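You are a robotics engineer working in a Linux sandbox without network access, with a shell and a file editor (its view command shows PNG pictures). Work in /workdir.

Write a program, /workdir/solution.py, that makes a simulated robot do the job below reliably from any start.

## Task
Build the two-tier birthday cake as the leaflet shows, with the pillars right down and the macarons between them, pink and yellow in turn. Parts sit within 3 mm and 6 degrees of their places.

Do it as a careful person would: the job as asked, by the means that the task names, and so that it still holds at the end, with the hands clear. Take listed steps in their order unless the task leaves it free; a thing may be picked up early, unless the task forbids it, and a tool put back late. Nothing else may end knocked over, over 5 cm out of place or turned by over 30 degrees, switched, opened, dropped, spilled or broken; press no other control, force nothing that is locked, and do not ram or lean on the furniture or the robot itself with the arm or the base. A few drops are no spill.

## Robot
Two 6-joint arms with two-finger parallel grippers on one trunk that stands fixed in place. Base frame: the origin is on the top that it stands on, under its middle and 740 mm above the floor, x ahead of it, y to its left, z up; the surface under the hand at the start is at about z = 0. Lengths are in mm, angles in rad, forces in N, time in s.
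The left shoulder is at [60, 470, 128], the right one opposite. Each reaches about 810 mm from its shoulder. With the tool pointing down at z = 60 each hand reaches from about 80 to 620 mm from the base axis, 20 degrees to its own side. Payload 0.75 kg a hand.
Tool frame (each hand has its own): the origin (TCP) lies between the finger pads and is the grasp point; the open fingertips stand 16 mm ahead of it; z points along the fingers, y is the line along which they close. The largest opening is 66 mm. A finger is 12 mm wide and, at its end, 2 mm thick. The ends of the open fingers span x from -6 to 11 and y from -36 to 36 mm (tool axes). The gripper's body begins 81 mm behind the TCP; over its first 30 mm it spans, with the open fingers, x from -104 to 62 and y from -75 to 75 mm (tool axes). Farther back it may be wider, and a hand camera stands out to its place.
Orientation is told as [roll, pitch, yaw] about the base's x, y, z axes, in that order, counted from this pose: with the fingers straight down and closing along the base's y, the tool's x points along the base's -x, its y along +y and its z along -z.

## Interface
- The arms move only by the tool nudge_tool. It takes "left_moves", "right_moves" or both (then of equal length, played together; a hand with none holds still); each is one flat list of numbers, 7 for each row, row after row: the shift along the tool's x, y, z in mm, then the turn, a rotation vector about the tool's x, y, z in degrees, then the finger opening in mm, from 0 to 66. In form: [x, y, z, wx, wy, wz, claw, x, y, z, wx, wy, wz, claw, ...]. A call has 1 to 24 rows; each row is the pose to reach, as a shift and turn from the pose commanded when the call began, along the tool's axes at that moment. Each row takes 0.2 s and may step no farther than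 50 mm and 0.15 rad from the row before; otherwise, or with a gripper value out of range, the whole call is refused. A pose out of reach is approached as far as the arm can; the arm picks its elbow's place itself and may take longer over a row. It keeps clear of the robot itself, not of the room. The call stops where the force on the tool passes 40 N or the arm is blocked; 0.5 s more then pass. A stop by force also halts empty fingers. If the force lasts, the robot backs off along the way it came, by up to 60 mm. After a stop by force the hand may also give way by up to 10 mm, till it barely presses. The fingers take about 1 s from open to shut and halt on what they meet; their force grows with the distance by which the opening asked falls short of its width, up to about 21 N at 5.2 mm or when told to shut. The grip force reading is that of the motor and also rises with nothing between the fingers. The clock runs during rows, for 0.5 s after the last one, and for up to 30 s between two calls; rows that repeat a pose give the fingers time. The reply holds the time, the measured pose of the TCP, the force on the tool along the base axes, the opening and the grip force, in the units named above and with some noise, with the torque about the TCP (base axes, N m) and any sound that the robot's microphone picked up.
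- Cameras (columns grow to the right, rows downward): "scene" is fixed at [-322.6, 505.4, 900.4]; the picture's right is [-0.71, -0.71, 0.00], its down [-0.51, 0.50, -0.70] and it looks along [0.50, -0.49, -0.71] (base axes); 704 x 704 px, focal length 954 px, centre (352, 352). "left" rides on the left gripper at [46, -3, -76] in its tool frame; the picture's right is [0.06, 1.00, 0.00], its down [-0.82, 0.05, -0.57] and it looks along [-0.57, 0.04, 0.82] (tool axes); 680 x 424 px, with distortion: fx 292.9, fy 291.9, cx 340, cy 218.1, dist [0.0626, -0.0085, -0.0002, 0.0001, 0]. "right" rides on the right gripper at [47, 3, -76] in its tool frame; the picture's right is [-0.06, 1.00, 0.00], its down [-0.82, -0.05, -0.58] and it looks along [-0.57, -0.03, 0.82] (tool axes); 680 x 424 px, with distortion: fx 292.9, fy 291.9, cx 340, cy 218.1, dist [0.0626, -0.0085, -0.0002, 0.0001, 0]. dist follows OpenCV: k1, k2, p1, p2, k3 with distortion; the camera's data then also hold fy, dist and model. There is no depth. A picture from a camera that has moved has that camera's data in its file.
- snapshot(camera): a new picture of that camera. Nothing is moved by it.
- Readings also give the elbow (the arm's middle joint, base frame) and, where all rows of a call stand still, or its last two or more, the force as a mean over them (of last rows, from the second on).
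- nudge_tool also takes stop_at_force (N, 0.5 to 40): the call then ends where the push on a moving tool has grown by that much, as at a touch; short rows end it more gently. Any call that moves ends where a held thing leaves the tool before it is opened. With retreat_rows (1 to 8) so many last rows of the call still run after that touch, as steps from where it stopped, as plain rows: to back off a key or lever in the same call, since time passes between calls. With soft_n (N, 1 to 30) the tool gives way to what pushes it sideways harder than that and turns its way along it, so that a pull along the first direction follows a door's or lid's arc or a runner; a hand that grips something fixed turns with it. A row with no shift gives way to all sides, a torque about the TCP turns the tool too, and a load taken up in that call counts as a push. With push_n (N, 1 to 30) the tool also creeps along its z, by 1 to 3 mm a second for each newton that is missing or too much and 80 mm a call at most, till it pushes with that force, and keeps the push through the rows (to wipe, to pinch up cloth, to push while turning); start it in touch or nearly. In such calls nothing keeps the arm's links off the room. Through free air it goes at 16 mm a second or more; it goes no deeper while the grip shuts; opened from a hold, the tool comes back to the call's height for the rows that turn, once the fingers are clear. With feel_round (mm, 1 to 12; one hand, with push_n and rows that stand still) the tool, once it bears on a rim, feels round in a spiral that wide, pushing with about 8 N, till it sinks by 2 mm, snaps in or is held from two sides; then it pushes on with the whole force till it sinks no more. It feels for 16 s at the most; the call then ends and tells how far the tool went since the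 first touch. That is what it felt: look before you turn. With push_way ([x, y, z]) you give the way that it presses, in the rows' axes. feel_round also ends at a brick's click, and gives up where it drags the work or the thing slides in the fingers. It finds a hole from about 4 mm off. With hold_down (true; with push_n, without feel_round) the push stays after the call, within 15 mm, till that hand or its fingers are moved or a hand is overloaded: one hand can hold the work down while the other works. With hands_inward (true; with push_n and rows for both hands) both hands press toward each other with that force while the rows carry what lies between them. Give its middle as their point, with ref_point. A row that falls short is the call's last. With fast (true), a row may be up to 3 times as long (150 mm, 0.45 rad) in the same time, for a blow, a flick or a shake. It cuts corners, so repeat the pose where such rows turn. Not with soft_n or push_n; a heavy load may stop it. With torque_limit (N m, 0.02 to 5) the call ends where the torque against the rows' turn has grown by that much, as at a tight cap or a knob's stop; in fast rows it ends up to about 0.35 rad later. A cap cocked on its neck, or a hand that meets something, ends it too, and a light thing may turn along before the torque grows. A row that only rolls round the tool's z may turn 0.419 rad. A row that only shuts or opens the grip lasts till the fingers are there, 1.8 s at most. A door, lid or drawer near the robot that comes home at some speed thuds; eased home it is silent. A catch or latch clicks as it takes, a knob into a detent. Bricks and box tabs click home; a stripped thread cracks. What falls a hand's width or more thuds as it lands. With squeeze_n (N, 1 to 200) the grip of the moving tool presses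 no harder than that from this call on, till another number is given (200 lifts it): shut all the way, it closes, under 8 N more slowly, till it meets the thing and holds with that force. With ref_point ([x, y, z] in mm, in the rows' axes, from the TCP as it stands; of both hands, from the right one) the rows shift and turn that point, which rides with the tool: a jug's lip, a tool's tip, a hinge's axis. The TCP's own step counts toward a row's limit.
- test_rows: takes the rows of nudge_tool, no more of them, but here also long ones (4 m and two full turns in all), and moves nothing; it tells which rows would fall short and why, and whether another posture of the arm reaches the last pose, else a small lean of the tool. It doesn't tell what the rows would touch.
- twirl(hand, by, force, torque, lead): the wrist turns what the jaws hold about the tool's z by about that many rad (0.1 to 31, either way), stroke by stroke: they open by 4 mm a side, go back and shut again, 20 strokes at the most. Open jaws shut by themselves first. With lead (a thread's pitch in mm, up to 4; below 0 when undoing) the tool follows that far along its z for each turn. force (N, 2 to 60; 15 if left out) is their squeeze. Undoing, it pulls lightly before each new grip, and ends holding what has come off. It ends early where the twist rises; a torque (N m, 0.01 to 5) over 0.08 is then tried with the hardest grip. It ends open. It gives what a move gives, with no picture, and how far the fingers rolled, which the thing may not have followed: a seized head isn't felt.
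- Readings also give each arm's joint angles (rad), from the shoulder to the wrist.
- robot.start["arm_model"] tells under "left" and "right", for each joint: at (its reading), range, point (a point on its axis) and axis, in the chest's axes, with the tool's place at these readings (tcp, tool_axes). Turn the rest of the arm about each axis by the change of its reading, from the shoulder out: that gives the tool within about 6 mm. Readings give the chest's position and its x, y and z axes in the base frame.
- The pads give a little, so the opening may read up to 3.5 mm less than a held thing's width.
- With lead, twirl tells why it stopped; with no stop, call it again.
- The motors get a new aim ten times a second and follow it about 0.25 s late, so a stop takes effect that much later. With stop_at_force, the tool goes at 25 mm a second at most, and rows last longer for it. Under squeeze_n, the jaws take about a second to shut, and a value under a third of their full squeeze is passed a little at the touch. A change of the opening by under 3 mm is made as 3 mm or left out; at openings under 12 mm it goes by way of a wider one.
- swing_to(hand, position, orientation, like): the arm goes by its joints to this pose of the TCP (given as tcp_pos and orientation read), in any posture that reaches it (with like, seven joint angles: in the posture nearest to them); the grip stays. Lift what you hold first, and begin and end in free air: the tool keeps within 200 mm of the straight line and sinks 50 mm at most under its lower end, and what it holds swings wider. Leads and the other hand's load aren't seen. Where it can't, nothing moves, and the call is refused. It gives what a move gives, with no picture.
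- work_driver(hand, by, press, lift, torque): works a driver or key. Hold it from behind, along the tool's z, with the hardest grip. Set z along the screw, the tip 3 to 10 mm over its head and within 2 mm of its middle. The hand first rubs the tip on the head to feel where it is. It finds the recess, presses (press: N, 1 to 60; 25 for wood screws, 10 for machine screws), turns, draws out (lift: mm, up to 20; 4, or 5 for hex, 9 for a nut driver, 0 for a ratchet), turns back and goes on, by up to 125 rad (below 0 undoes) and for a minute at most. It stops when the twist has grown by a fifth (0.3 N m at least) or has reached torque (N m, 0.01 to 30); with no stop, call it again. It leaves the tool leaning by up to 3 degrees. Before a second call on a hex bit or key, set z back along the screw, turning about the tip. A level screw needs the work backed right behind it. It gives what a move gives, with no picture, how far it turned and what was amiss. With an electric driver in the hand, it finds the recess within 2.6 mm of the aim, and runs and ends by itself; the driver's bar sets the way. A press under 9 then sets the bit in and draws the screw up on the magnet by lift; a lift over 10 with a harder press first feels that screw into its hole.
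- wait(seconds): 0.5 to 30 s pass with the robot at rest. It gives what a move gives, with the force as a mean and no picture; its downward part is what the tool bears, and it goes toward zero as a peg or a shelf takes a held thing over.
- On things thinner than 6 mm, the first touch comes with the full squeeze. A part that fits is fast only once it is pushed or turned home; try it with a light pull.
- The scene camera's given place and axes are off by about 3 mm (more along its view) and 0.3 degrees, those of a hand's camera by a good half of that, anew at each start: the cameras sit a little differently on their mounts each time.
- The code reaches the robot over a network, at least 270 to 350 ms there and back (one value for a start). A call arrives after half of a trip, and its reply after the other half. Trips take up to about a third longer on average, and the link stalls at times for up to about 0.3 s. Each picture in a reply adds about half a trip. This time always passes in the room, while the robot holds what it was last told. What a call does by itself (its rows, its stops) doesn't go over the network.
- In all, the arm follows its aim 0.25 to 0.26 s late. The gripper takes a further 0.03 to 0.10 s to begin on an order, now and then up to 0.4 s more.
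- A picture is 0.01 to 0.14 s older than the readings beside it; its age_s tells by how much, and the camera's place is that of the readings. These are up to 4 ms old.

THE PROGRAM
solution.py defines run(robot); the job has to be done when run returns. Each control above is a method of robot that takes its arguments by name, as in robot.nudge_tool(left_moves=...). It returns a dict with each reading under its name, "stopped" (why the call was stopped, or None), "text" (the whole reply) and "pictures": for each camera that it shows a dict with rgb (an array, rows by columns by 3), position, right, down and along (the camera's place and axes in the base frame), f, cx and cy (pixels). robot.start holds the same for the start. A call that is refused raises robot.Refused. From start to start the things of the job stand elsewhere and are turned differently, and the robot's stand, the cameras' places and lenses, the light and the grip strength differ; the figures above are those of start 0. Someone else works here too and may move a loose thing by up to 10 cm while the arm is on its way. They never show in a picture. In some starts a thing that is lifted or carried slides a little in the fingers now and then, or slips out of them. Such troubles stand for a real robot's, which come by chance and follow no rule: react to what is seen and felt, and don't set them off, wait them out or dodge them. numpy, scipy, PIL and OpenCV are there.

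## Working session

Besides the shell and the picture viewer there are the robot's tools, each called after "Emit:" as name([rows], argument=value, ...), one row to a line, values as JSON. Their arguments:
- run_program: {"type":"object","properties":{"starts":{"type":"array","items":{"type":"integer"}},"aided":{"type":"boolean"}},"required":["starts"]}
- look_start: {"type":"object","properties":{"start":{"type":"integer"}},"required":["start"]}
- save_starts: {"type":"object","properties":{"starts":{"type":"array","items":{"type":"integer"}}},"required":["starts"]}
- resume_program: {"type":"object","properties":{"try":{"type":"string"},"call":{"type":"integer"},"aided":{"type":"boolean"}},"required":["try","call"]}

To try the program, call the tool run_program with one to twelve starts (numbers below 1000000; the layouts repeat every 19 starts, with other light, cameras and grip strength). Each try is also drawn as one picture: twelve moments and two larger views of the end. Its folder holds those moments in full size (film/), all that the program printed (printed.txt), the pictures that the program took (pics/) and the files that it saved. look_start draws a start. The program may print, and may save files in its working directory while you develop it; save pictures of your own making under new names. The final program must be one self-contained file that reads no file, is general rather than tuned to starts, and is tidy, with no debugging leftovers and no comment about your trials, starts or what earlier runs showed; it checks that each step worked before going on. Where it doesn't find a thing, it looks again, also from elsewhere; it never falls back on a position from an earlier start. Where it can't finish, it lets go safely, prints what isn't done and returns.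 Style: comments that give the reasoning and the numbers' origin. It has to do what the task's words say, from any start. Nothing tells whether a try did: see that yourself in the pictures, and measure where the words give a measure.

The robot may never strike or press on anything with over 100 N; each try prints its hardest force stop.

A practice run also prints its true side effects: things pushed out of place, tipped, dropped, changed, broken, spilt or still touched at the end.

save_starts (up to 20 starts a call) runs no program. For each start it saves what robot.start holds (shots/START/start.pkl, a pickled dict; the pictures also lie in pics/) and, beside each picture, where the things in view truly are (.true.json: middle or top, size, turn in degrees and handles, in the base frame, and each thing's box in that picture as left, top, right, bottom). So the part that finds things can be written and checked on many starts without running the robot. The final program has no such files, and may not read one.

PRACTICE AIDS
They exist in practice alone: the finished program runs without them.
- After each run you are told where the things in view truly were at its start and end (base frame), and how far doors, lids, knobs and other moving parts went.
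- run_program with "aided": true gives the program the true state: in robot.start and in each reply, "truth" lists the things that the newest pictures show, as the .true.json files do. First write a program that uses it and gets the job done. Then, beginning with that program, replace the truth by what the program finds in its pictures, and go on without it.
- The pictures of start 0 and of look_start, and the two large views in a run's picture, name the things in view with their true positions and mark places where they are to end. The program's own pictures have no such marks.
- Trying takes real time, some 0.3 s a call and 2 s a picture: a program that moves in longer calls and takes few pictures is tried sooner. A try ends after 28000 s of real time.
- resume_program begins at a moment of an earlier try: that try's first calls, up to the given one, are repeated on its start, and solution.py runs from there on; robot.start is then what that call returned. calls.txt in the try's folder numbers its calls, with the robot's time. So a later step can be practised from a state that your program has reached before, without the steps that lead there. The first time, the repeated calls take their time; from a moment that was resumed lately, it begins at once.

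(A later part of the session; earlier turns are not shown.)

```bash
cd /workdir; cat src/50_moves.py src/55_grips.py
```

```text
# ------------------------------------------------------------------------------------------------
# Getting about and looking, among the things that are known
# ------------------------------------------------------------------------------------------------

TRAVEL_GAP = 22.0         # fast moves cut corners by up to a centimetre
SIGHT_PIXEL = (340, 125)  # a spot of a hand's picture that the open fingers leave a wide field around


class Trouble(Exception):
    """A step did not work out; the message says how."""


def aimed(arm, target, distance, yaw, lean, pixel=SIGHT_PIXEL):
    """The tool's pose from which its camera has the target at this distance and pixel."""
    axes = tool_axes(yaw, lean)
    ray = unit([(pixel[0] - 340) / 292, (pixel[1] - 218) / 292, 1])
    return pose(target - axes @ apply(arm.camera, ray * distance), axes)


def backed(tool, way):
    return tool @ pose([0, 0, -way])


def coarse(balls):
    """Fewer and larger balls that still hold a hand's fingers."""
    fine = balls[:, 3] < 2
    return np.vstack([balls[fine][::7] + [0, 0, 0, 5], balls[~fine]])


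class Scene(Body):
    """The arms among the things."""

    def __init__(self, robot):
        super().__init__(robot)
        self.things = [Thing(ROBOT, np.eye(4))]

    def room(self, without=(), balls=None):
        """What stands about; what a hand holds counts as part of that arm."""
        return Room([thing for thing in self.things if thing not in without and thing.holder not in self.arms], balls)

    def balls(self, arm, angles=None):
        load = moved(arm.held.local, thing_balls(arm.held.shape)) if arm.held else None
        return arm_balls(arm, arm.angles if angles is None else angles, max(arm.gap, arm.opening), load)

    def rest_posture(self, arm):
        """High on the arm's own side, out of the other's way."""
        side = np.sign(arm.shoulder[1])
        return arm.posture(pose([215, side * 350, 290], tool_axes(-side * 0.6, 0.15)))

    def way_out(self, arm, angles, room):
        """Postures along the straight line that leads best from a tight spot into the open."""
        tool, first = arm.truly(angles)[0], room.gap(self.balls(arm, angles))
        found = (first + 1, [angles])
        for direction in (UP, unit(UP - tool[:3, 2]), -tool[:3, 2]):
            way, gap = [angles], first
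            while min(first, 6) - 1.5 < gap < TRAVEL_GAP + 3 and len(way) < 10:
                goal = shifted(tool, direction * 15 * len(way))
                if arm.posture(goal) is None:
                    break
                way = way + [arm.solve(goal, way[-1])]
                gap = room.gap(self.balls(arm, way[-1]))
                found = best([found, (min(gap, TRAVEL_GAP + 3) - 0.1 * len(way), way)])
        return found[1]

    def route(self, arm, goal, room):
        """Legs that lead to the goal clear of the room: slowly out, across, and slowly in.

        The way across is straight in the joints, or has the shoulder raised.
        """
        leaving, arriving = self.way_out(arm, arm.angles, room), self.way_out(arm, goal, room)[::-1]
        start, end = leaving[-1], arriving[0]
        gaps = [room.gap(self.balls(arm, angles)) for angles in (start, end)]
        raises = sorted(itertools.product((0, 0.15, 0.3, 0.55), repeat=2), key=sum)
        for detour, (first, last) in itertools.product(([], [self.rest_posture(arm)]), raises):
            way = [start, start - np.eye(6)[1] * first, *detour, end - np.eye(6)[1] * last, end]
            postures = arm.paced(way, 16.0)
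            # Near both ends the way cannot be freer than the ends themselves are.
            steps = np.arange(len(postures))
            needs = np.minimum(TRAVEL_GAP, np.minimum(gaps[0] + steps, gaps[1] + steps[::-1])) - 2.5
            if all(room.gap(self.balls(arm, postures[k])) >= needs[k] for k in np.argsort(steps % 4, kind="stable")):
                return [leg for leg in ((leaving, 15.0), (way, 40.0), (arriving, 12.0)) if len(leg[0]) > 1]
        return None

    def travel(self, arm, goal):
        """Takes an arm to a pose or a posture, sending the other one to rest if that is in the way."""
        arm.bias = np.zeros(6)
        if goal.ndim == 2:
            seed = arm.posture(goal)
            goal = arm.solve(goal, arm.angles if seed is None else seed)
        other = self.other(arm)
        room = self.room(balls=coarse(self.balls(other)))
        legs = self.route(arm, goal, room) if room.gap(self.balls(arm, goal)) > min(self.room().gap(self.balls(arm, goal)) - 1, 12) else None
        if legs is None and np.abs(other.angles - self.rest_posture(other)).max() > 0.1:
            aside = self.route(other, self.rest_posture(other), self.room(balls=coarse(self.balls(arm))))
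            if aside:
                self.follow(other, aside)
                legs = self.route(arm, goal, self.room(balls=coarse(self.balls(other))))
        if legs is None:
            raise Trouble(f"the {arm.side} arm has no free way")
        if not self.follow(arm, legs) or length(arm.tool[:3, 3] - arm.truly(goal)[0][:3, 3]) > 25:
            self.anchor(arm)
            raise Trouble(f"the {arm.side} arm was held up on its way")

    def rest(self, arm):
        if np.abs(arm.angles - self.rest_posture(arm)).max() > 0.1:
            self.travel(arm, self.rest_posture(arm))

    def post(self, arm, targets, liking, distances=(190, 240, 300), busy=None):
        """The posture that sees the targets and is liked best by `liking(line of sight)`.

        `busy` is balls that the other arm will take up meanwhile.
        """
        targets = np.atleast_2d(targets)
        choices = []
        for distance, yaw, lean in itertools.product(distances, np.radians(range(-180, 180, 15)), (0, 0.2, 0.4, 0.6, 0.8)):
            tool = aimed(arm, targets[0], distance, yaw, lean)
            angles = arm.posture(tool)
            if angles is not None:
                eye = apply(tool, arm.camera[:3, 3])
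                effort = 0.15 * np.abs(angles - arm.angles).max() + 0.004 * distance + 0.2 * abs(angles[3])
                choices.append((effort - liking(unit(targets[0] - eye)), angles, eye))
        room = self.room(balls=None if busy is None else coarse(busy))
        for _, angles, eye in sorted(choices, key=lambda choice: choice[0]):
            if room.gap(self.balls(arm, angles)) > TRAVEL_GAP + 6 and room.in_sight(eye, targets).all():
                sight = np.linspace(targets[0], eye, 30)[1:]
                if busy is None or (cdist(sight, busy[:, :3]) - busy[:, 3]).min() > 0:
                    return angles
        return None

    def measure(self, views, things, reaches=(12, 7, 4, 2)):
        """Fits the things to fresh views. The arms keep what these tell about themselves."""
        tally = fit(views, things, reaches, room=Room(self.things))
        for view in views:
            view.arm.bias = view.error.value.copy()
        return tally


# ------------------------------------------------------------------------------------------------
# Choosing how to hold a part. A grip is the tool's pose in the part's frame.
# ------------------------------------------------------------------------------------------------

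HOVER = 14.0          # a part stays this far over its seat's rim while its pose is measured
STAND_OFF = 45.0      # the fingers come in, and go out, along their own line for this way
LOOK_OFF = 100.0      # from this far back they pass over anything that may have been put there
PLAY = 10.0           # how much wider than a part the fingers open next to other things
ENOUGH_GAP = 10.0     # more clearance than this earns a grip nothing more


def pinch(point, axes):
    return pose(point - axes @ PAD, axes)


def rod_grips(shape):
    """Where the fingers meet nothing but the stretch of the rod that they hold."""
    room = Room([Thing(shape, pose(1000 * UP))])
    grips = [pinch(UP * height, tool_axes(np.radians(spin), np.radians(lean)))
             for height in shape.holds for spin in ((0, 90) if shape is STAR else (0,))
             for lean in (-60, -45, 0, 15, 30, 45, 58, 75, 90)]
    return [grip for grip in grips if room.gap(moved(shifted(grip, 1000 * UP), hand_balls(shape.width + 4))) > 1.2]


def lowest_finger(tool):
    return apply(tool, finger_corners(FINGER_ROOM[:1], 20, 1))[:, 2].min()


def macaron_grips():
    """The fingers' ends at the lower shell, 5 mm up, so that they stay off the cake."""
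    grips = [pinch(UP * 12, tool_axes(0, np.radians(lean))) for lean in (-20, 0, 15, 30, 42)]
    return [backed(grip, (5 - lowest_finger(grip)) / -grip[2, 2]) for grip in grips]


def tier_grips():
    """On the plate's rim, the fingers' ends 2 mm over its floor.

    The plate's weight lays the rim against the inner finger. The hand tilts outward so that this
    finger's face, which tapers by 7 degrees, is upright; that also keeps it off the cake.
    """
    grips = []
    for way, side, lean in itertools.product(np.radians(range(0, 90, 15)), (-1, 1), np.radians((0, 12))):
        axes = turn(heading(way + np.pi / 2) * np.radians(8)) @ tool_axes(way + side * np.pi / 2, lean)
        end = heading(way) * (PLATE_RADIUS - TIER.width / 2) + UP * (6.0 + 5 * np.sin(lean))
        grips.append(pose(end - axes @ [PAD[0], 0, FINGER[0, 0]], axes))
    return grips


def grips_of(shape):
    return rod_grips(shape) if shape in RODS else tier_grips() if shape is TIER else macaron_grips()


def open_for(shape):
    """The opening with which the fingers come in; there is little room between rim and cake."""
    return 15.0 if shape is TIER else shape.width + 18


def spun(shape, frame):
    """The frames in which the part is the same as in this one."""
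    return [frame @ pose(axes=about_z(spin)) for spin in np.radians(range(0, 360, shape.spin))]


def is_lying(frame):
    return frame[2, 2] < 0.5


def firmness(shape, grip):
    """A part is steered best when it is held low, and seen by the hand's camera at a small lean."""
    lean = np.arctan2(-grip[2, 0], -grip[2, 2])
    if shape in RODS:
        return -1.5 * abs(lean - 0.5) - 0.02 * (apply(grip, PAD)[2] - shape.spike)
    return -6 * abs(lean) if shape is TIER else -2 * abs(lean - 0.1)


def ease(arm, room, stations):
    """How well an arm fits at (tool pose, opening) stations: their least clearance, less its strain."""
    postures = []
    for tool, _ in stations:
        postures.append(arm.posture(tool))
        if postures[-1] is None or np.abs(postures[-1] - postures[0]).max() > 1.0:
            return -np.inf
    gap = ENOUGH_GAP
    for angles, (_, opening) in zip(postures, stations):
        gap = min(gap, room.gap(arm_balls(arm, angles, opening)))
        if gap < 1.0:
            return -np.inf
    # Small moves come out coarse near the straight wrist, and with the wrist rolled far round.
    first = postures[0]
    return gap - 6 * max(0.0, 0.7 - min(angles[4] for angles in postures)) - 0.5 * abs(first[3]) - 0.2 * abs(first[5])


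def off_the_top(tool):
    """The tool's pose, drawn back where the fingers would go into the work top."""
    return backed(tool, max(0.0, 0.5 - lowest_finger(tool)) / max(-tool[2, 2], 0.3))


def raised(tool):
    """Fingers that are meant to come near to what a part lies on are judged higher up."""
    return shifted(tool, 7 * UP)


def best_pick(arm, room, thing, grip):
    """The ease and the tool's pose of the best way round to take a part with this grip."""
    shape, choices = thing.shape, []
    for frame in spun(shape, thing.frame()):
        tool, wide = off_the_top(frame @ grip), open_for(shape)
        stations = [(backed(tool, STAND_OFF), wide), (backed(tool, LOOK_OFF), wide)]
        if is_lying(frame) and shape in RODS:
            if abs(tool[2, 1]) < 0.13 and tool[2, 2] < -0.6:
                choices.append((ease(arm, room, [(raised(tool), wide)] + stations) + 4 * tool[2, 2] ** 2 - 4, tool))
        else:
            stations = [(tool if shape.spike else raised(tool), wide), (shifted(tool, UP * (shape.spike + 20)), shape.width)] + stations
            choices.append((ease(arm, room, stations), tool))
    return best(choices)


def best_setting(arm, room, shape, seat, grip):
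    """The ease and the part's pose of the best way round to set it down with this grip."""
    choices = []
    for frame in spun(shape, seat):
        tool, rise, wide = frame @ grip, shape.spike + HOVER, shape.width + PLAY
        stations = [(tool if shape.spike else raised(tool), wide), (shifted(tool, UP * rise), shape.width + 2),
                    (backed(tool, STAND_OFF), wide), (shifted(tool, UP * (rise + 7) / 2), shape.width + 2)]
        choices.append((ease(arm, room, stations), frame))
    return best(choices)


def hands_apart(shape, giving, taking):
    """The least clearance between two hands that hold the same rod, each opening in its turn."""
    gaps = []
    for giver, taker in ((shape.width, open_for(shape)), (shape.width + PLAY, shape.width)):
        one, other = moved(giving, hand_balls(giver)), moved(taking, hand_balls(taker))
        gaps.append((cdist(one[:, :3], other[:, :3]) - one[:, 3:] - other[:, 3]).min())
    return min(gaps)


def best_meeting(giver, taker, room, shape, giving, taking):
    """Where in the air two arms can both hold a rod: the ease, and the poses of both tools."""
    found = NONE
    for grip in (frame @ taking for frame in spun(shape, np.eye(4))[::1 if shape is STAR else 3]):
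        apart = hands_apart(shape, giving, grip) if giving[:3, 2] @ grip[:3, 2] < 0.35 else 0
        if apart < 3:
            continue
        # Both hands lean alike, each toward its own shoulder.
        across = unit(grip[:3, 2] - giving[:3, 2]) * np.sign(giver.shoulder[1])
        up = -unit(grip[:3, 2] + giving[:3, 2] - 1e-3 * UP)
        level = pose(apply(giving, PAD), squared_up(np.transpose([np.cross(across, up), across, up])))
        for x, z, tip in itertools.product((170, 230, 290), (230, 290, 350), (-0.6, 0, 0.6)):
            frame = pose([x, 0, z], turn([0, tip, 0])) @ inverse(level)
            first, second = frame @ giving, frame @ grip
            score = min(apart, 8) - 8 - z / 200 + ease(giver, room, [(first, 30), (backed(first, STAND_OFF), 30)])
            if score > found[0]:
                score += ease(taker, room, [(second, 30), (backed(second, LOOK_OFF), 30)]) - ENOUGH_GAP
                score += min(room.gap(moved(frame, thing_balls(shape))) - 35, 0)
                found = best([found, (score, (first, second))])
    return found
```

```bash
cd /workdir; cat src/70_skills.py; cat dev/h.py dev/w.py dev/t0.py dev/e9.py dev/e7.py dev/e6.py build.sh
```

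```text
# ------------------------------------------------------------------------------------------------
# Handling
# ------------------------------------------------------------------------------------------------

IN_HAND = np.r_[2.5, 0.6, 2.5, 0.02, 0.06, 0.02]       # in the tool's axes: the pads centre a thing in y
BORNE_OUT = 0.5         # with less of its outline found, a thing is not where it was thought to be
GENTLE, FIRM = 4.0, 200.0     # N of squeeze: a macaron dents from 7 N on; 200 is no limit


def on_top(thing, shift, spin=0.0):
    """Doubts where a thing stands, but not how high or how upright."""
    return thing.doubt([shift, shift, 0, 0, 0, spin])


def in_hand(thing, scale=1.0):
    """Doubts how a thing sits in the fingers: it slides on the pads and turns about them."""
    return thing.doubt(IN_HAND * scale, thing.holder.tool[:3, :3], apply(inverse(thing.local), PAD))


def mismatch(frame, seat):
    """How far a pose is from its seat: sideways and upward in mm, and its tilt in degrees."""
    offset = inverse(seat) @ frame
    return length(offset[:2, 3]), offset[2, 3], np.degrees(np.arccos(min(offset[2, 2], 1)))


class Handler(Scene):
    def learn_fingers(self, arm):
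        """The fingers' ends are in each picture; they tell how the camera sits against them."""
        view = self.look(arm)
        view.blocked[:] = 0
        ends = Shape("fingers", [("black", finger_corners(FINGER, arm.gap, side)) for side in (-1, 1)], [])
        fingers = Thing(ends, arm.tool, arm).doubt([0.3, 0.05, 0.3, 0, 0, 0], arm.tool[:3, :3])
        return agreement(fit([view], [fingers], (10, 6, 3, 2), [arm.calibration]), fingers)

    def calibrate(self):
        """Each arm views the large cake with its wrist turned this way and that."""
        views = []
        for arm in self.arms:
            self.learn_fingers(arm)
            toward = bearing(self.cake.place - arm.shoulder)
            for swing, tilt in ((0, 0.8), (-1.2, 0.6), (1.2, 0.6), (0, 0.3), (0.6, 0.5), (-0.6, 1.0)):
                wanted = heading(toward + swing) * np.sin(tilt) - UP * np.cos(tilt)
                angles = self.post(arm, self.cake.place + UP * (CAKE_TOP + 5), lambda sight: 12 * sight @ wanted, (230, 280))
                if angles is not None:
                    self.travel(arm, angles)
                    views.append(self.look(arm))
        on_top(self.cake, 10, 0.1)
        return views, fit(views, [self.cake], (24, 12, 8, 5, 3, 2), [arm.calibration for arm in self.arms])

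    # Planning

    def choose_pick(self, things, seat):
        """The part, the arm and the tool's pose that serve best to fill a seat."""
        shape = things[0].shape
        grips = sorted(grips_of(shape), key=lambda grip: -firmness(shape, grip))
        room, rooms = self.room(things), {thing: self.room([thing]) for thing in things}
        settings, found = [], NONE
        near, far = sorted(self.arms, key=lambda arm: length(arm.shoulder - things[0].place))
        for (arm, detour), grip in itertools.product(((near, 0), (far, 2)), grips):
            merit = firmness(shape, grip) - detour
            if found[0] < ENOUGH_GAP - 1.5 + merit:
                setting = best_setting(arm, room, shape, seat, grip)[0]
                settings.append((setting + merit, arm, grip))
                for thing in things if setting + merit > found[0] else ():
                    picking, tool = best_pick(arm, rooms[thing], thing, grip)
                    found = best([found, (min(setting, picking) + merit, (thing, arm, tool))])
        if found[0] < -2 and shape in RODS:
            # No hand can both take and set it, so one has to pass it to the other.
            for setting, taker, taking in sorted(settings, key=lambda choice: -choice[0])[:5]:
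                giver = self.other(taker)
                for giving, thing in itertools.product(grips, things):
                    if setting - 4 > found[0] and abs((apply(giving, PAD) - apply(taking, PAD))[2]) > 13:
                        picking, tool = best_pick(giver, rooms[thing], thing, giving)
                        if picking - 4 > found[0]:
                            meeting = best_meeting(giver, taker, room, shape, giving, taking)[0]
                            found = best([found, (min(setting, picking, meeting) - 4, (thing, giver, tool))])
        if found is NONE:
            raise Trouble(f"neither hand can bring a {shape.name} to its place")
        return found[1]

    # Taking and letting go

    def close_in(self, arm, thing, grip, ways, doubt):
        """Brings the open fingers around a part, with a look at it from each of these ways back."""
        for way in ways:
            self.move(arm, backed(off_the_top(thing.frame() @ grip), way))
            if agreement(self.measure([self.look(arm)], [doubt(thing)]), thing) < BORNE_OUT:
                raise Trouble(f"the {thing.shape.name} is not where it was")
        tool = off_the_top(thing.frame() @ grip)
        self.move(arm, tool, step=8.0)
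        self.settle(arm, tool, PAD, sideways=1.2, upright=1.5, tries=2)

    def shut_on(self, arm, thing):
        shape = thing.shape
        self.grip(arm, 0, GENTLE if shape in MACARONS.values() else FIRM)
        # The pads give by up to 3.5 mm.
        if not shape.width - 4.5 < arm.read_gap < shape.width + 3:
            self.grip(arm, open_for(shape))
            raise Trouble(f"the fingers did not get the {shape.name}")
        thing.put(thing.frame(), arm)
        arm.held = thing

    def let_go(self, arm, holder=None):
        """Opens the fingers and draws them back; the part stays with its new holder."""
        thing, arm.held = arm.held, None
        if thing.holder is arm:
            thing.put(thing.frame(), holder)
        self.grip(arm, max(thing.shape.width + PLAY, 15.0))
        self.move(arm, backed(arm.tool, STAND_OFF), step=12.0)

    def pick(self, arm, thing, tool):
        shape, grip = thing.shape, inverse(thing.frame()) @ tool
        arm.opening = open_for(shape)
        self.travel(arm, backed(tool, LOOK_OFF))
        spin = 0.03 if shape is TIER or is_lying(thing.frame()) else 0.0
        self.close_in(arm, thing, grip, (LOOK_OFF, STAND_OFF, 14.0), lambda part: on_top(part, 3.0, spin))
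        sunk = shape.spike if thing.holder else 0.0
        self.shut_on(arm, thing)
        if not self.move(arm, shifted(arm.tool, UP * (min(sunk, 35) + 25)), step=10.0):
            raise Trouble(f"the {shape.name} did not come up")
        self.check_hold(arm)

    def check_hold(self, arm, views=None):
        thing = arm.held
        if agreement(self.measure(views or [self.look(arm)], [in_hand(thing)]), thing) < 0.7 * BORNE_OUT:
            raise Trouble(f"the {thing.shape.name} is not in the fingers as it was")

    def hand_over(self, giver, seat):
        thing, taker = giver.held, self.other(giver)
        shape, room, found = thing.shape, self.room(), NONE
        settings = [(best_setting(taker, room, shape, seat, grip)[0] + firmness(shape, grip), grip) for grip in grips_of(shape)]
        for setting, grip in sorted(settings, key=lambda choice: -choice[0]):
            if setting > found[0]:
                meeting, tools = best_meeting(giver, taker, room, shape, inverse(thing.local), grip)
                found = best([found, (min(setting, meeting), tools)])
        if found is NONE:
            raise Trouble(f"the hands cannot pass the {shape.name}")
        giving, taking = found[1]
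        grip = inverse(giving @ thing.local) @ taking
        self.travel(giver, giving)
        taker.opening = open_for(shape)
        self.travel(taker, backed(thing.frame() @ grip, LOOK_OFF))
        for way in (LOOK_OFF, STAND_OFF, 16.0):
            self.move(taker, backed(thing.frame() @ grip, way))
            self.check_hold(giver, [self.look(giver), self.look(taker)])
        self.close_in(taker, thing, grip, (), None)
        self.shut_on(taker, thing)
        self.let_go(giver)
        self.check_hold(taker)
        self.rest(giver)
        return taker

    # Setting down

    def watch(self, arm, seat):
        """Posts the other hand's camera where it sees the seat from across this hand's own view."""
        thing, helper = arm.held, self.other(arm)
        shape = thing.shape
        lowered = arm.solve(seat @ inverse(thing.local), arm.angles)
        busy = np.vstack([arm_balls(arm, angles, arm.gap + PLAY) for angles in (arm.angles, lowered)])
        rim = apply(seat, UP * shape.spike)
        if shape in RODS:
            targets = [rim + UP * 5, rim + UP * (HOVER + 5)]
        else:
            targets = rim + np.vstack([[0, 0, 0], ring(18, 0, 6)]) + UP * (TIER_TOP + HOVER if shape is TIER else 25)
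        own = heading(bearing(rim - apply(arm.tool, arm.camera[:3, 3])))
        angles = self.post(helper, targets, lambda sight: 2 * abs(np.cross(sight, own)[2]) - 2 * abs(sight[2] + 0.6),
                           (150, 190, 240, 300), busy)
        if angles is None:
            return []
        helper.opening = WIDE_OPEN
        self.travel(helper, angles)
        return [helper]

    def set_down(self, arm, base, seat):
        """Puts the held part into its seat, which is a pose in the frame of the base."""
        thing = arm.held
        shape = thing.shape
        frame = best_setting(arm, self.room(), shape, base.frame() @ seat, inverse(thing.local))[1]
        seat = inverse(base.frame()) @ frame

        def tool_at(rise):
            return shifted(base.frame() @ seat, UP * rise) @ inverse(thing.local)

        if shape is TIER:
            self.carry_level(arm, tool_at(shape.spike + HOVER))
        else:
            self.travel(arm, tool_at(shape.spike + HOVER))
        eyes = [arm] + self.watch(arm, base.frame() @ seat)
        marks = [other for other in self.things if other.holder is base and other.shape is PILLAR]
        for attempt in range(6):
            tally = self.measure([self.look(eye) for eye in eyes], [on_top(base, 2.0, 0.01), in_hand(thing), *marks])
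            if min(agreement(tally, thing) / 0.7, agreement(tally, base)) < BORNE_OUT:
                raise Trouble(f"the {shape.name} or its place is not as it was")
            sideways, rise, tilt = mismatch(thing.frame(), base.frame() @ seat)
            dbg('   aim', attempt, np.round([sideways, rise - shape.spike, tilt], 2), 'agree %.2f %.2f' % (agreement(tally, thing), agreement(tally, base)), 'slip', thing.error.value[:3], np.degrees(thing.error.value[3:]), [e.bias[:3] for e in eyes], self.robot.near(thing))
            if attempt and sideways < 0.9 + 0.15 * attempt and tilt < 2.0:
                break
            self.move(arm, tool_at(shape.spike + 4), step=6.0)
            self.settle(arm, tool_at(shape.spike + 4), thing.local[:3, 3], tries=3)
        else:
            raise Trouble(f"the {shape.name} could not be aimed at its place")
        self.lower(arm, tool_at)
        self.let_go(arm, base)
        thing.put(base.frame() @ seat, base)
        base.pieces = [piece for piece in base.pieces
                       if piece[0] != "sponge" or length((piece[1].mean(axis=0) - seat[:3, 3])[:2]) > 5 or shape is TIER]
        self.check_seat(eyes, thing, seat)

    def lower(self, arm, tool_at):
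        shape = arm.held.shape
        for rise in ([shape.spike - 3] if shape.spike else []) + [0.5]:
            before = arm.force
            self.move(arm, tool_at(rise), step=4.0)
            dbg('   lowered', rise, arm.tool[:3, 3] - tool_at(rise)[:3, 3], arm.force - before, self.robot.near(arm.held))

    def check_seat(self, eyes, thing, seat):
        base = thing.holder
        thing.doubt([2, 2, 2, 0.03, 0.03, 0.03 * (thing.shape.spin > 15)])
        tally = self.measure([self.look(eye) for eye in eyes], [on_top(base, 1.0, 0.01), thing])
        dbg('   seated', np.round(mismatch(thing.local, seat), 2), 'agree %.2f %.2f' % (agreement(tally, thing), agreement(tally, base)), thing.local[:3, 3], self.robot.near(thing))

    def carry_level(self, arm, goal):
        """Up, across and down along straight lines, so that the load stays level."""
        self.rest(self.other(arm))
        height = max(goal[2, 3], arm.tool[2, 3]) + 20
        corners = [shifted(tool, UP * (height - tool[2, 3])) for tool in (arm.tool, goal)]
        if not self.move(arm, *corners, goal, step=12.0):
            raise Trouble(f"the {arm.side} arm was held up on its way")

    def fill(self, things, base, seat):
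        """Brings one of these like parts to a seat, and returns it."""
        thing, arm, tool = self.choose_pick(things, base.frame() @ seat)
        g = inverse(thing.frame()) @ tool
        dbg('PICK', thing.shape.name, arm.side, apply(g, PAD), 'lean %.0f' % np.degrees(np.arctan2(-g[2, 0], -g[2, 2])), 'call', self.robot.n, self.robot.t)
        self.pick(arm, thing, tool)
        dbg('   held', thing.error.value[:3], np.degrees(thing.error.value[3:]), 'gap', arm.read_gap, self.robot.near(thing))
        if best_setting(arm, self.room(), thing.shape, base.frame() @ seat, inverse(thing.local)) is NONE:
            arm = self.hand_over(arm, base.frame() @ seat)
        self.set_down(arm, base, seat)
        return thing


# ---- dev harness ----
import pickle, time, traceback
np.set_printoptions(suppress=True,linewidth=220,precision=2)
def dbg(*a):
    with open('dbg.txt','a') as f: print(*a,file=f)
class Spy:
    """wraps robot: keeps all replies and truth"""
    def __init__(s,r): s.r=r; s.start=r.start; s.Refused=r.Refused; s.truth={}; s.log=[]; s.t=0; s.note(r.start); s.n=0
    def note(s,o):
        names={t['name'] for t in o.get('truth',[])}
        for n in names: s.truth[n]=[t for t in o['truth'] if t['name']==n]
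        s.t=o.get('time_s',s.t)
    def near(s,thing):
        nm={'pillar':'white cake pillar','candle':'red candle','star':'gold star topper','top tier':'small white cake'}.get(thing.shape.name,thing.shape.name)
        T=s.truth.get(nm)
        if not T: return ''
        c=apply(thing.frame(),[0,0,getattr(thing.shape,'long',38 if nm[0]=='s' else 21)/2]); t=min(T,key=lambda t:length(np.array(t['centre'])-c))
        return 'TRUE %s tilt %s yaw %s est-true %s'%(t['centre'],t['tilt'],t['yaw'],np.round(c-t['centre'],1))
    def __getattr__(s,n):
        f=getattr(s.r,n)
        def g(**k):
            o=f(**k); s.note(o); s.n+=1; s.last=o; return o
        return g
def eye(arm,target,dist,yaw,lean,pixel=(340,130)):
    ax=tool_axes(yaw,lean); cam=arm.camera
    ray=cam[:3,:3]@unit([(pixel[0]-340)/292,(pixel[1]-218)/292,1])
    return pose(np.array(target)-ax@(cam[:3,3]+ray*dist),ax)
def rep(B,arm,goal,tag):
    T=arm.tool
    dbg('%-10s %s t%.1f miss'%(tag,arm.side[0],B.robot.t),T[:3,3]-goal[:3,3],np.degrees(turn_of(T[:3,:3]@goal[:3,:3].T)),'dq',(arm.angles-arm.solve(goal,arm.angles))*1e3,'q',arm.angles,'F',arm.force,'gap',arm.gap)
def table_gain(view):
    px=view.raw[:130].reshape(-1,3).astype(float)
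    return px
def dump(obj,name):
    class P(pickle.Pickler):
        def persistent_id(s,o):
            if isinstance(o,type) and globals().get(o.__name__) is o and o.__module__==Unknown.__module__: return o.__name__
            if isinstance(o,Spy): return 'None'
            if type(o).__name__=='Robot': return 'None'
    with open(name,'wb') as f: P(f).dump(obj)
def load(name):
    class U(pickle.Unpickler):
        def persistent_load(s,n): return globals().get(n)
    with open(name,'rb') as f: return U(f).load()

LOG=[]
_fit=fit
def fit(views,things,*a,**k):
    ta=_fit(views,things,*a,**k)
    try:
        ims=[]
        for v in views:
            im=np.clip(v.rgb,0,255).astype(np.uint8)[...,::-1].copy(); im=cv2.resize(im,None,fx=1.5,fy=1.5,interpolation=cv2.INTER_CUBIC)
            for t in things:
                fr=t.frame(views); pts,nr,num=outline(v,t.pieces,fr)
                if len(pts) and k.get('room'): ok=k['room'].in_sight(v.camera[:3,3],apply(fr,pts),t); pts,nr,num=pts[ok],nr[ok],num[ok]
                if not len(pts): continue
                px=v.project(apply(fr,pts)); e,g=seek_edges(v,px,nr,np.array([t.pieces[n][0] for n in num]),2)
                for p,q,ok in zip(px,e,g): cv2.circle(im,tuple(int(u) for u in np.round((p+.5)*1.5-.5)),1,(0,255,0) if ok and np.linalg.norm(p-q)<1.3 else (0,0,255),-1)
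            cs,_=cv2.findContours(cv2.resize(v.blocked,im.shape[1::-1],interpolation=cv2.INTER_NEAREST),cv2.RETR_LIST,cv2.CHAIN_APPROX_SIMPLE); cv2.drawContours(im,cs,-1,(255,255,0),1)
            ims.append(im)
        if len(views)<=3 and SAVE_FITS:
            LOG.append(0); cv2.imwrite('fit%03d.jpg'%len(LOG),np.hstack(ims),[1,85]); dbg('      fit%03d'%len(LOG),' '.join('%s %.2f'%(t.shape.name,agreement(ta,t)) for t in things))
    except Exception: dbg(traceback.format_exc())
    return ta
SAVE_FITS=True
# ---- dev: world from truth, calibration
def from_truth(S,T):
    fr=lambda t,z=0,per=2*np.pi: pose([*t['centre'][:2],z],about_z(wrap(np.radians(t['yaw']),per)))
    S.cake=Thing(CAKE,fr(T['large blue cake'][0],0,np.pi/2))
    S.tier=Thing(TIER,fr(T['small white cake'][0],50,np.pi/2)); S.riser=Thing(RISER,fr(T['small white cake'][0]))
    S.pillars=[Thing(PILLAR,fr(t,4)) for t in T['white cake pillar']]; S.candles=[Thing(CANDLE,fr(t,4)) for t in T['red candle']]
    S.blocks=[Thing(sh,pose([*np.mean([r.place for r in rods],0)[:2],0],rods[0].rough[:3,:3])) for sh,rods in((PILLAR_BLOCK,S.pillars),(CANDLE_BLOCK,S.candles))]
    for b,rods in zip(S.blocks,(S.pillars,S.candles)):
        for r in rods: r.put(r.frame(),b)
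    S.macarons=[Thing(MACARONS[c],fr(t)) for c in MACARONS for t in T.get(c+' macaron',[])]
    S.things+=[S.cake,S.tier,S.riser,*S.pillars,*S.candles,*S.blocks,*S.macarons,Thing(LEAFLET,pose([S.cake.place[0]+185,0,0]))]
    if 'gold star topper' in T:
        t=T['gold star topper'][0]; A=about_z(np.radians(t['yaw']))@turn([np.radians(92),0,0]); S.star=Thing(STAR,pose(np.array(t['centre'])-A[:,2]*58,A)); S.things.append(S.star)
def steps(S):
    hs=sorted(PILLAR_HOLES,key=lambda h:-length(apply(S.cake.frame(),h)-S.left.shoulder))
    out=[(S.pillars,S.cake,pose(h-UP*58)) for h in hs]
    for k in sorted(range(4),key=lambda k:-length(apply(S.cake.frame(),heading(k*np.pi/2)*72)-S.right.shoulder)):
        out.append(([m for m in S.macarons if m.shape is MACARONS[('yellow','pink')[k%2]]],S.cake,pose(heading(k*np.pi/2)*72+UP*70)))
    out.append(([S.tier],S.cake,pose(UP*122)))
    out.append(([S.star],S.tier,pose(STAR_HOLE-UP*22,about_z(np.pi/2))))
    out+=[(S.candles,S.tier,pose(CANDLE_HOLES[k]-UP*22)) for k in (0,3,1,2)]
    return out
def go(R,S,first,last):
    for n,(things,base,seat) in list(enumerate(steps(S)))[first:last]:
        dump(S,'st%02d.pkl'%n); dbg('=== STEP',n,'call',R.n,'t',R.t,'real %.0f'%(time.time()-T0))
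        if base is S.tier and not getattr(S,'turned',0):
            S.turned=1; f=min(spun(TIER,S.tier.frame()),key=lambda f:-f[0,0]); S.tier.put(f,S.cake)
        S.fill([t for t in things if t.holder is not base],base,seat)
    dump(S,'st%02d.pkl'%last); dbg('=== END',last,'call',R.n,'t',R.t,'real %.0f'%(time.time()-T0))
def resume(R,path):
    S=load(path); S.robot=R
    shapes={s.name:s for s in [*globals().values(),*MACARONS.values()] if isinstance(s,Shape)}
    for t in S.things:
        t.shape=shapes[t.shape.name]; t.pieces=t.shape.pieces
    for t in S.things:
        if t.shape in RODS and t.holder in (S.cake,S.tier):
            b=t.holder; b.pieces=[p for p in b.pieces if p[0]!='sponge' or length((p[1].mean(0)-t.local[:3,3])[:2])>5]
    return S
T0=time.time()
def tier_scale(S,arm,F0,grip_r=70.25):
    """scale along the pinch axis, from the holes in the own view"""
    v=S.look(arm); bestv=None
    for sc in np.arange(0.76,1.021,0.02):
        sh=Shape('t',[(k,(c-[0,-grip_r,0])*[1,sc,1]+[0,-grip_r,0]) for k,c in TIER.pieces],[])
        t=Thing(sh,F0).doubt([2,.7,1,.01,.01,.03]); v.error=Unknown(arm.bias,VIEW_SPREAD*.3)
        a=agreement(_fit([v],[t],(8,4,2)),t)
        if bestv is None or a>bestv[0]: bestv=(round(a,2),round(sc,2))
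    return bestv
def to_rim(R,S,tilt=0,depth=7,opening=13):
    arm=S.right; thing=S.tier
    way=-np.pi/2; ax=turn(heading(way+np.pi/2)*np.radians(tilt))@tool_axes(way+np.pi/2,0)
    grip=pose(heading(way)*70.25+UP*depth-ax@[PAD[0],0,16.6],ax)
    arm.opening=opening; S.travel(arm,backed(thing.frame()@grip,60)); S.rest(S.left)
    for w in (60,20):
        S.move(arm,backed(thing.frame()@grip,w)); S.measure([S.look(arm)],[on_top(thing,3,.03)])
    for w in (8,0): S.move(arm,backed(thing.frame()@grip,w),step=4)
def tr(R,arm,tag):
    txt=R.last['text']; R.snapshot(camera='scene'); t=R.truth['small white cake'][0]; r=R.truth.get('steel riser ring',[{'centre':0}])[0]
    dbg(tag,'t',R.t,'F',arm.force,'gap',arm.read_gap,'tool',arm.tool[:3,3],t['centre'],t['size'],'tilt',t['tilt'],'yaw',t['yaw'],r['centre'],[l for l in txt.split('\n') if 'force:' in l and 'gripper' in l and arm.side in l or 'sound' in l or 'heard' in l])
def run(robot):
    R=Spy(robot); R.n=251; S=resume(R,'/workdir/runs/012_start3/st08.pkl'); arm=S.right
    to_rim(R,S); tr(R,arm,'at')
    for sq in (6,12,200):
        S.grip(arm,0,sq); tr(R,arm,'shut%d'%sq)
        for k in range(3): S.take(R.wait(seconds=2)); tr(R,arm,'  wait')
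        S.grip(arm,13,sq); tr(R,arm,'open')
    S.move(arm,backed(arm.tool,50))
def run(robot):
    R=Spy(robot); src,first,last,R.n=open('/workdir/dev/resume.txt').read().split(); R.n=int(R.n); S=resume(R,'/workdir/runs/%s/st%02d.pkl'%(src,int(first)))
    try: go(R,S,int(first),int(last))
    except Exception: dbg(traceback.format_exc()[-600:]); dump(S,'fail.pkl')
def run(robot):
    R=Spy(robot); S=Handler(R)
    L,Rt=S.left,S.right; from_truth(S,R.truth)
    L.gain=128/np.array([135,125,101.]); Rt.gain=128/np.array([150,142,121.])
    for a in S.arms: S.anchor(a)
    vs,ta=S.calibrate(); dbg('cake',S.cake.place,agreement(ta,S.cake))
    try: go(R,S,0,14)
    except Exception: dbg(traceback.format_exc()); dump(S,'fail.pkl')
#!/bin/sh
# build.sh            -> solution.py from src
# build.sh dev/x.py   -> src modules 0-7 + dev harness + experiment
cd /workdir
if [ -z "$1" ]; then cat src/*.py > solution.py; else cat src/[0-7]*.py dev/h.py "$@" > solution.py; fi
python3 -c "import ast;ast.parse(open('/workdir/solution.py').read())" && wc -l solution.py
```

View /workdir/start0/pics/000_scene.png

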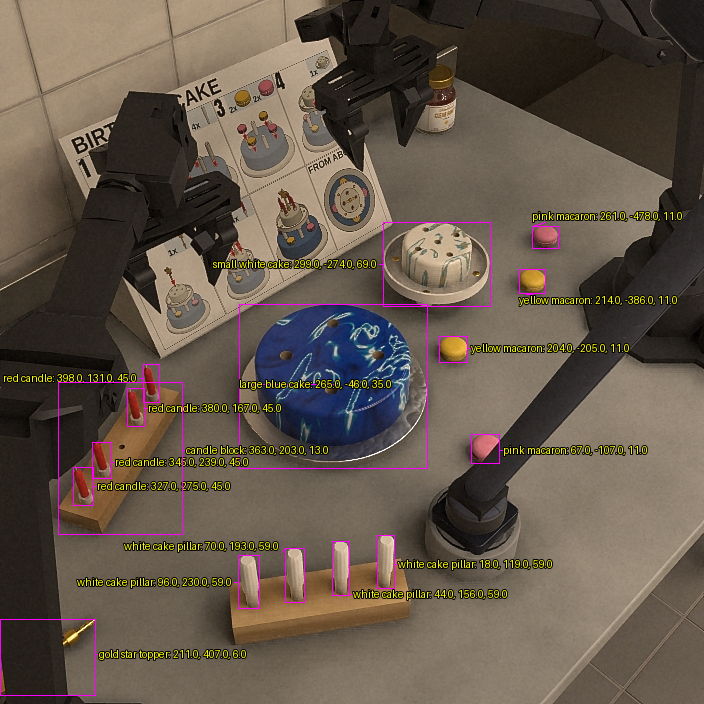

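```bash
cd /workdir; cat dev/b3.py dev/lay.py dev/dv.py dev/show.sh dev/fits.py dev/sub.py; cat runs/012_start3/dbg.txt | tail -30
```

```text
from lay import *
import time
exec(open('/workdir/dev/w.py').read())
class Rb: pass
for i in map(int,sys.argv[1:]):
    r=Rb(); r.start=start(i); S=Handler(r); from_truth(S,layout(i)); print('layout',i)
    if not hasattr(S,'star'): S.star=Thing(STAR,pose([200,300,6],turn([1.6,0,0]))); S.things.append(S.star)
    for things,base,seat in steps(S):
        t0=time.time()
        try:
            t,arm,tool=S.choose_pick([t for t in things if t.holder is not base],base.frame()@seat)
            g=inverse(t.frame())@tool; e=best_setting(arm,S.room([t]),t.shape,base.frame()@seat,g)
            print('  ',t.shape.name,arm.side,apply(g,PAD),'lean %.0f'%np.degrees(np.arctan2(-g[2,0],-g[2,2])),'set %.1f'%e[0],'%.1fs'%(time.time()-t0))
        except Trouble as e: print('  !!',e); t=[t for t in things if t.holder is not base][0]
        except IndexError: continue
        t.put(base.frame()@seat,base)
from dv import *
def layout(i):
    T={}
    for f in glob.glob(f'/workdir/shots/{i}/pics/*.true.json'):
        for t in json.load(open(f))['things']: T[(t['name'],tuple(t['centre']))]=t
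    D={}
    for (n,_),t in T.items(): D.setdefault(n,[]).append(t)
    return D
def start(i): return pickle.load(open(f'/workdir/shots/{i}/start.pkl','rb'))
def fr(t,z=0,per=2*np.pi): return pose([*t['centre'][:2],z],about_z(wrap(np.radians(t['yaw']),per)))
"""dev helpers: load src modules, draw overlays"""
import sys,os,glob,pickle,json
import numpy as np, cv2
np.set_printoptions(suppress=True,linewidth=200,precision=2)
for f in sorted(glob.glob('/workdir/src/[0-7]*.py')): exec(compile(open(f).read(),f,'exec'))
exec(open('/workdir/dev/h.py').read()); SAVE_FITS=False
def overlay(view,things,views=None,sc=2,box=None):
    im=cv2.resize(np.clip(view.rgb,0,255).astype(np.uint8),None,fx=sc,fy=sc,interpolation=cv2.INTER_CUBIC)[...,::-1].copy()
    for t in things:
        fr=t.frame(views or [view]); pts,nr,num=outline(view,t.pieces,fr)
        if not len(pts): continue
        px=view.project(apply(fr,pts)); e,g=seek_edges(view,px,nr,np.array([t.pieces[n][0] for n in num]),2)
        for p,q,ok in zip(px,e,g):
            cv2.circle(im,tuple(int(v) for v in np.round((p+.5)*sc-.5)),1,(0,255,0) if ok and np.linalg.norm(p-q)<1.3 else (0,0,255),-1)
    if view.blocked.any():
        cs,_=cv2.findContours(cv2.resize(view.blocked,None,fx=sc,fy=sc,interpolation=cv2.INTER_NEAREST),cv2.RETR_LIST,cv2.CHAIN_APPROX_SIMPLE); cv2.drawContours(im,cs,-1,(255,255,0),1)
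    if box: im=im[int(box[1]*sc):int(box[3]*sc),int(box[0]*sc):int(box[2]*sc)]
    return im
def sheet(ims,cols,out):
    H=max(i.shape[0] for i in ims);W=max(i.shape[1] for i in ims)
    rows=-(-len(ims)//cols); M=np.zeros((H*rows,W*cols,3),np.uint8)
    for k,i in enumerate(ims): M[k//cols*H:k//cols*H+i.shape[0],k%cols*W:k%cols*W+i.shape[1]]=i
    cv2.imwrite(out,M)
def measure(views,make,x0,sig,things,iters=6,also=(),reach=2):
    """fit shape numbers x (make(x) sets things' pieces) by alternating with pose fits: coordinate search on edge misses"""
    from scipy.optimize import least_squares
    x=np.array(x0,float)
    for it in range(iters):
        make(x); M=[]
        for v in views:
            for t in things:
                fr=t.frame([v]); pts,nr,num=outline(v,t.pieces,fr)
                if len(pts)<5: continue
                e,g=seek_edges(v,v.project(apply(fr,pts)),nr,np.array([t.pieces[n][0] for n in num]),reach)
                # each point follows its two nearest corners (segment) 
                W=[]
                for p,n in zip(pts[g],num[g]):
                    C=t.pieces[n][1]; D=C-p; d=np.linalg.norm(D,axis=1)+1e-9; U=D/d[:,None]; G=U@U.T; G=G+1e-6*(d[:,None]+d[None]); a,b=np.unravel_index(G.argmin(),G.shape); W.append((n,a,b,d[a]/(d[a]+d[b])))
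                if W: M.append((v,t,W,nr[g],e[g]))
        us=[v.error for v in views]+[t.error for t in things]; 
        u0=[u.value.copy() for u in us]
        def res(y):
            make(y[:len(x)]); out=[(y[:len(x)]-x0)/sig]
            for k,u in enumerate(us):
                u.value=y[len(x)+6*k:len(x)+6*k+6].copy(); out.append(u.value/(VIEW_SPREAD*3 if k<len(views) else things[k-len(views)].sp))
            for v,t,W,nr,e in M:
                off=np.r_[0,np.cumsum([len(p[1]) for p in t.pieces])]; C=np.vstack([p[1] for p in t.pieces]); W=np.array(W); n=W[:,0].astype(int)
                P=C[off[n]+W[:,1].astype(int)]*(1-W[:,3:])+C[off[n]+W[:,2].astype(int)]*W[:,3:]
                out.append(np.nan_to_num(((v.project(apply(t.frame([v]),P))-e)*nr).sum(1))/0.5)
            return np.concatenate(out)
        y0=np.r_[x,np.concatenate(u0)]
        sc=np.r_[sig,np.tile(VIEW_SPREAD,len(views)),np.concatenate([t.sp for t in things])]; y=y0
        for _ in range(2):
            r=res(y); J=np.array([(res(y+0.01*sc*e)-r)/.01 for e in np.eye(len(y))]).T; w=1/(1+(r/1.5)**2); w[:len(y)]=1
            y=y-sc*np.linalg.solve(J.T@(J*w[:,None]),J.T@(w*r))
        r=res(y); x=y[:len(x)]
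        if it==iters-1: print(it,x,'med %.2f'%(0.5*np.median(abs(r))),len(r))
    return x
def measure2(groups,make,x0,sig,iters=6,reach=2,room=None,vs=1):
    """groups: list of (views, things); shape numbers x shared"""
    x=np.array(x0,float); views=[v for g in groups for v in g[0]]; things=list({id(t):t for g in groups for t in g[1]}.values())
    for it in range(iters):
        make(x); M=[]
        for gv,gt in groups:
          for v in gv:
            for t in gt:
                fr=t.frame([v]); pts,nr,num=outline(v,t.pieces,fr)
                if room is not None and len(pts): ok=room.in_sight(v.camera[:3,3],apply(fr,pts),t); pts,nr,num=pts[ok],nr[ok],num[ok]
                if len(pts)<5: continue
                e,g=seek_edges(v,v.project(apply(fr,pts)),nr,np.array([t.pieces[n][0] for n in num]),reach if it>1 else 2*reach)
                W=[]
                for p,n in zip(pts[g],num[g]):
                    C=t.pieces[n][1]; D=C-p; d=np.linalg.norm(D,axis=1)+1e-9; U=D/d[:,None]; G=U@U.T; G=G+1e-6*(d[:,None]+d[None]); a,b=np.unravel_index(G.argmin(),G.shape); W.append((n,a,b,d[a]/(d[a]+d[b])))
                if W: M.append((v,t,W,nr[g],e[g]))
        us=[v.error for v in views]+[t.error for t in things]
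        u0=[u.value.copy() for u in us]
        def res(y):
            make(y[:len(x)]); out=[(y[:len(x)]-x0)/sig]
            for k,u in enumerate(us):
                u.value=y[len(x)+6*k:len(x)+6*k+6].copy(); out.append(u.value/(VIEW_SPREAD*vs if k<len(views) else things[k-len(views)].sp))
            for v,t,W,nr,e in M:
                off=np.r_[0,np.cumsum([len(p[1]) for p in t.pieces])]; C=np.vstack([p[1] for p in t.pieces]); W=np.array(W); n=W[:,0].astype(int)
                P=C[off[n]+W[:,1].astype(int)]*(1-W[:,3:])+C[off[n]+W[:,2].astype(int)]*W[:,3:]
                out.append(np.nan_to_num(((v.project(apply(t.frame([v]),P))-e)*nr).sum(1))/0.5)
            return np.concatenate(out)
        y=np.r_[x,np.concatenate(u0)]
        sc=np.r_[sig,np.tile(VIEW_SPREAD,len(views)),np.concatenate([t.sp for t in things])]
        for _ in range(2):
            r=res(y); J=np.array([(res(y+0.01*sc*e)-r)/.01 for e in np.eye(len(y))]).T; w=1/(1+(r/1.5)**2); w[:len(y)]=1
            y=y-sc*np.linalg.solve(J.T@(J*w[:,None]),J.T@(w*r))
        r=res(y); x=y[:len(x)]
        if it==iters-1: print(it,x,'med %.2f'%(0.5*np.median(abs(r))),len(r))
    return x
def cut(v,things,centre,w=180,h=260,sc=2,views=None):
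    c=v.project(np.array(centre,float)); x,y=int(np.clip(c[0]-w/2,0,v.width-w)),int(np.clip(c[1]-h/2,0,v.height-h))
    return overlay(v,things,views,sc=sc,box=(x,y,x+w,y+h))
#!/bin/sh
cut -c1-${2:-230} /workdir/runs/$1*/dbg.txt | grep -v "^      fit" | sed 's/\[array.*)\] TRUE/TRUE/'
import sys,glob,cv2,numpy as np
# fits.py RUN cols scale n1 n2 ...
d=glob.glob('/workdir/runs/%s*'%sys.argv[1])[0]; cols=int(sys.argv[2]); sc=float(sys.argv[3]); ims=[]
for n in sys.argv[4:]:
    im=cv2.imread(d+'/fit%03d.jpg'%int(n))
    for k in range(im.shape[1]//1020):
        p=cv2.resize(im[:,k*1020:(k+1)*1020],None,fx=sc,fy=sc,interpolation=cv2.INTER_AREA); cv2.putText(p,n,(5,20),0,.7,(0,255,255),2); ims.append(p)
H,W=ims[0].shape[:2]; rows=-(-len(ims)//cols); M=np.zeros((H*rows,W*cols,3),np.uint8)
for k,i in enumerate(ims): M[k//cols*H:k//cols*H+H,k%cols*W:k%cols*W+W]=i
cv2.imwrite('/workdir/v/a.jpg',M,[1,90])
def sub(p,a,b,n=1):
    p='/workdir/'+p; s=open(p).read(); assert s.count(a)>=1,(p,a); open(p,'w').write(s.replace(a,b) if n==0 else s.replace(a,b,n))
def cut(p,a,b,new):
    """replace from the start of a up to (not including) b; b=None means to the end"""
    p='/workdir/'+p; s=open(p).read(); i=s.index(a); j=len(s) if b is None else s.index(b,i); open(p,'w').write(s[:i]+new+s[j:])
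      fit019 large cake 0.96 pink macaron 0.84 pillar 0.90 pillar 0.97 pillar 0.98 pillar 0.97
   aim 0 [ 1.17 15.92  0.97] agree 0.84 0.96 slip [ 0.07 -0.17  0.47] [ 0.62  0.55 -0.  ] [array([-0.76,  0.4 ,  0.02]), array([-0.33, -0.76, -0.17])] TRUE [336.0, -51.0, 93.0] tilt 2 yaw -120.0 est-true [ 0.5 -0.4  3.4]
      fit020 large cake 0.98 pink macaron 0.89 pillar 0.91 pillar 0.96 pillar 0.95 pillar 0.97
   aim 1 [1.69 5.31 1.87] agree 0.89 0.98 slip [-0.11  0.17  0.15] [ 1.41  0.74 -0.06] [array([-0.76,  0.58,  0.29]), array([-0.46, -0.84, -0.08])] TRUE [335.0, -51.0, 84.0] tilt 2 yaw -119.0 est-true [ 1.8 -0.   1.8]
      fit021 large cake 0.92 pink macaron 0.88 pillar 0.92 pillar 0.95 pillar 0.95 pillar 0.97
   aim 2 [0.15 2.97 0.72] agree 0.88 0.92 slip [-0.04  0.16 -0.03] [0.61 0.13 0.08] [array([-0.7 ,  0.45,  0.16]), array([-0.46, -0.73, -0.18])] TRUE [334.0, -52.0, 81.0] tilt 4 yaw -119.0 est-true [1.5 0.3 2.5]
   lowered 0.5 [1.2  0.08 2.02] [-3.5 -6.8 -0.2] TRUE [335.0, -52.0, 80.0] tilt 5 yaw -120.0 est-true [1.6 0.5 3. ]
      fit022 large cake 0.96 pink macaron 0.91
   seated [2.56 1.19 2.14] agree 0.91 0.96 [  2.31 -70.9   71.19] TRUE [335.0, -51.0, 81.0] tilt 0 yaw -120.0 est-true [2.9 0.6 0.7]
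=== STEP 8 call 251 t 393.8 real 268
PICK top tier right [ -0.   -71.31  13.53] lean -0 call 251 393.8
      fit023 top tier 0.96
      fit024 top tier 0.96
      fit025 top tier 0.98
      fit026 top tier 0.17
ast))
         ~~^^^^^^^^^^^^^^^^^^^^^^^^^^
  File "solution.py", line 1576, in go
    S.fill([t for t in things if t.holder is not base],base,seat)
    ~~~~~~^^^^^^^^^^^^^^^^^^^^^^^^^^^^^^^^^^^^^^^^^^^^^^^^^^^^^^^
  File "solution.py", line 1475, in fill
    self.pick(arm, thing, tool)
    ~~~~~~~~~^^^^^^^^^^^^^^^^^^
  File "solution.py", line 1360, in pick
    self.check_hold(arm)
    ~~~~~~~~~~~~~~~^^^^^
  File "solution.py", line 1365, in check_hold
    raise Trouble(f"the {thing.shape.name} is not in the fingers as it was")
<run_path>.Trouble: the top tier is not in the fingers as it was
```

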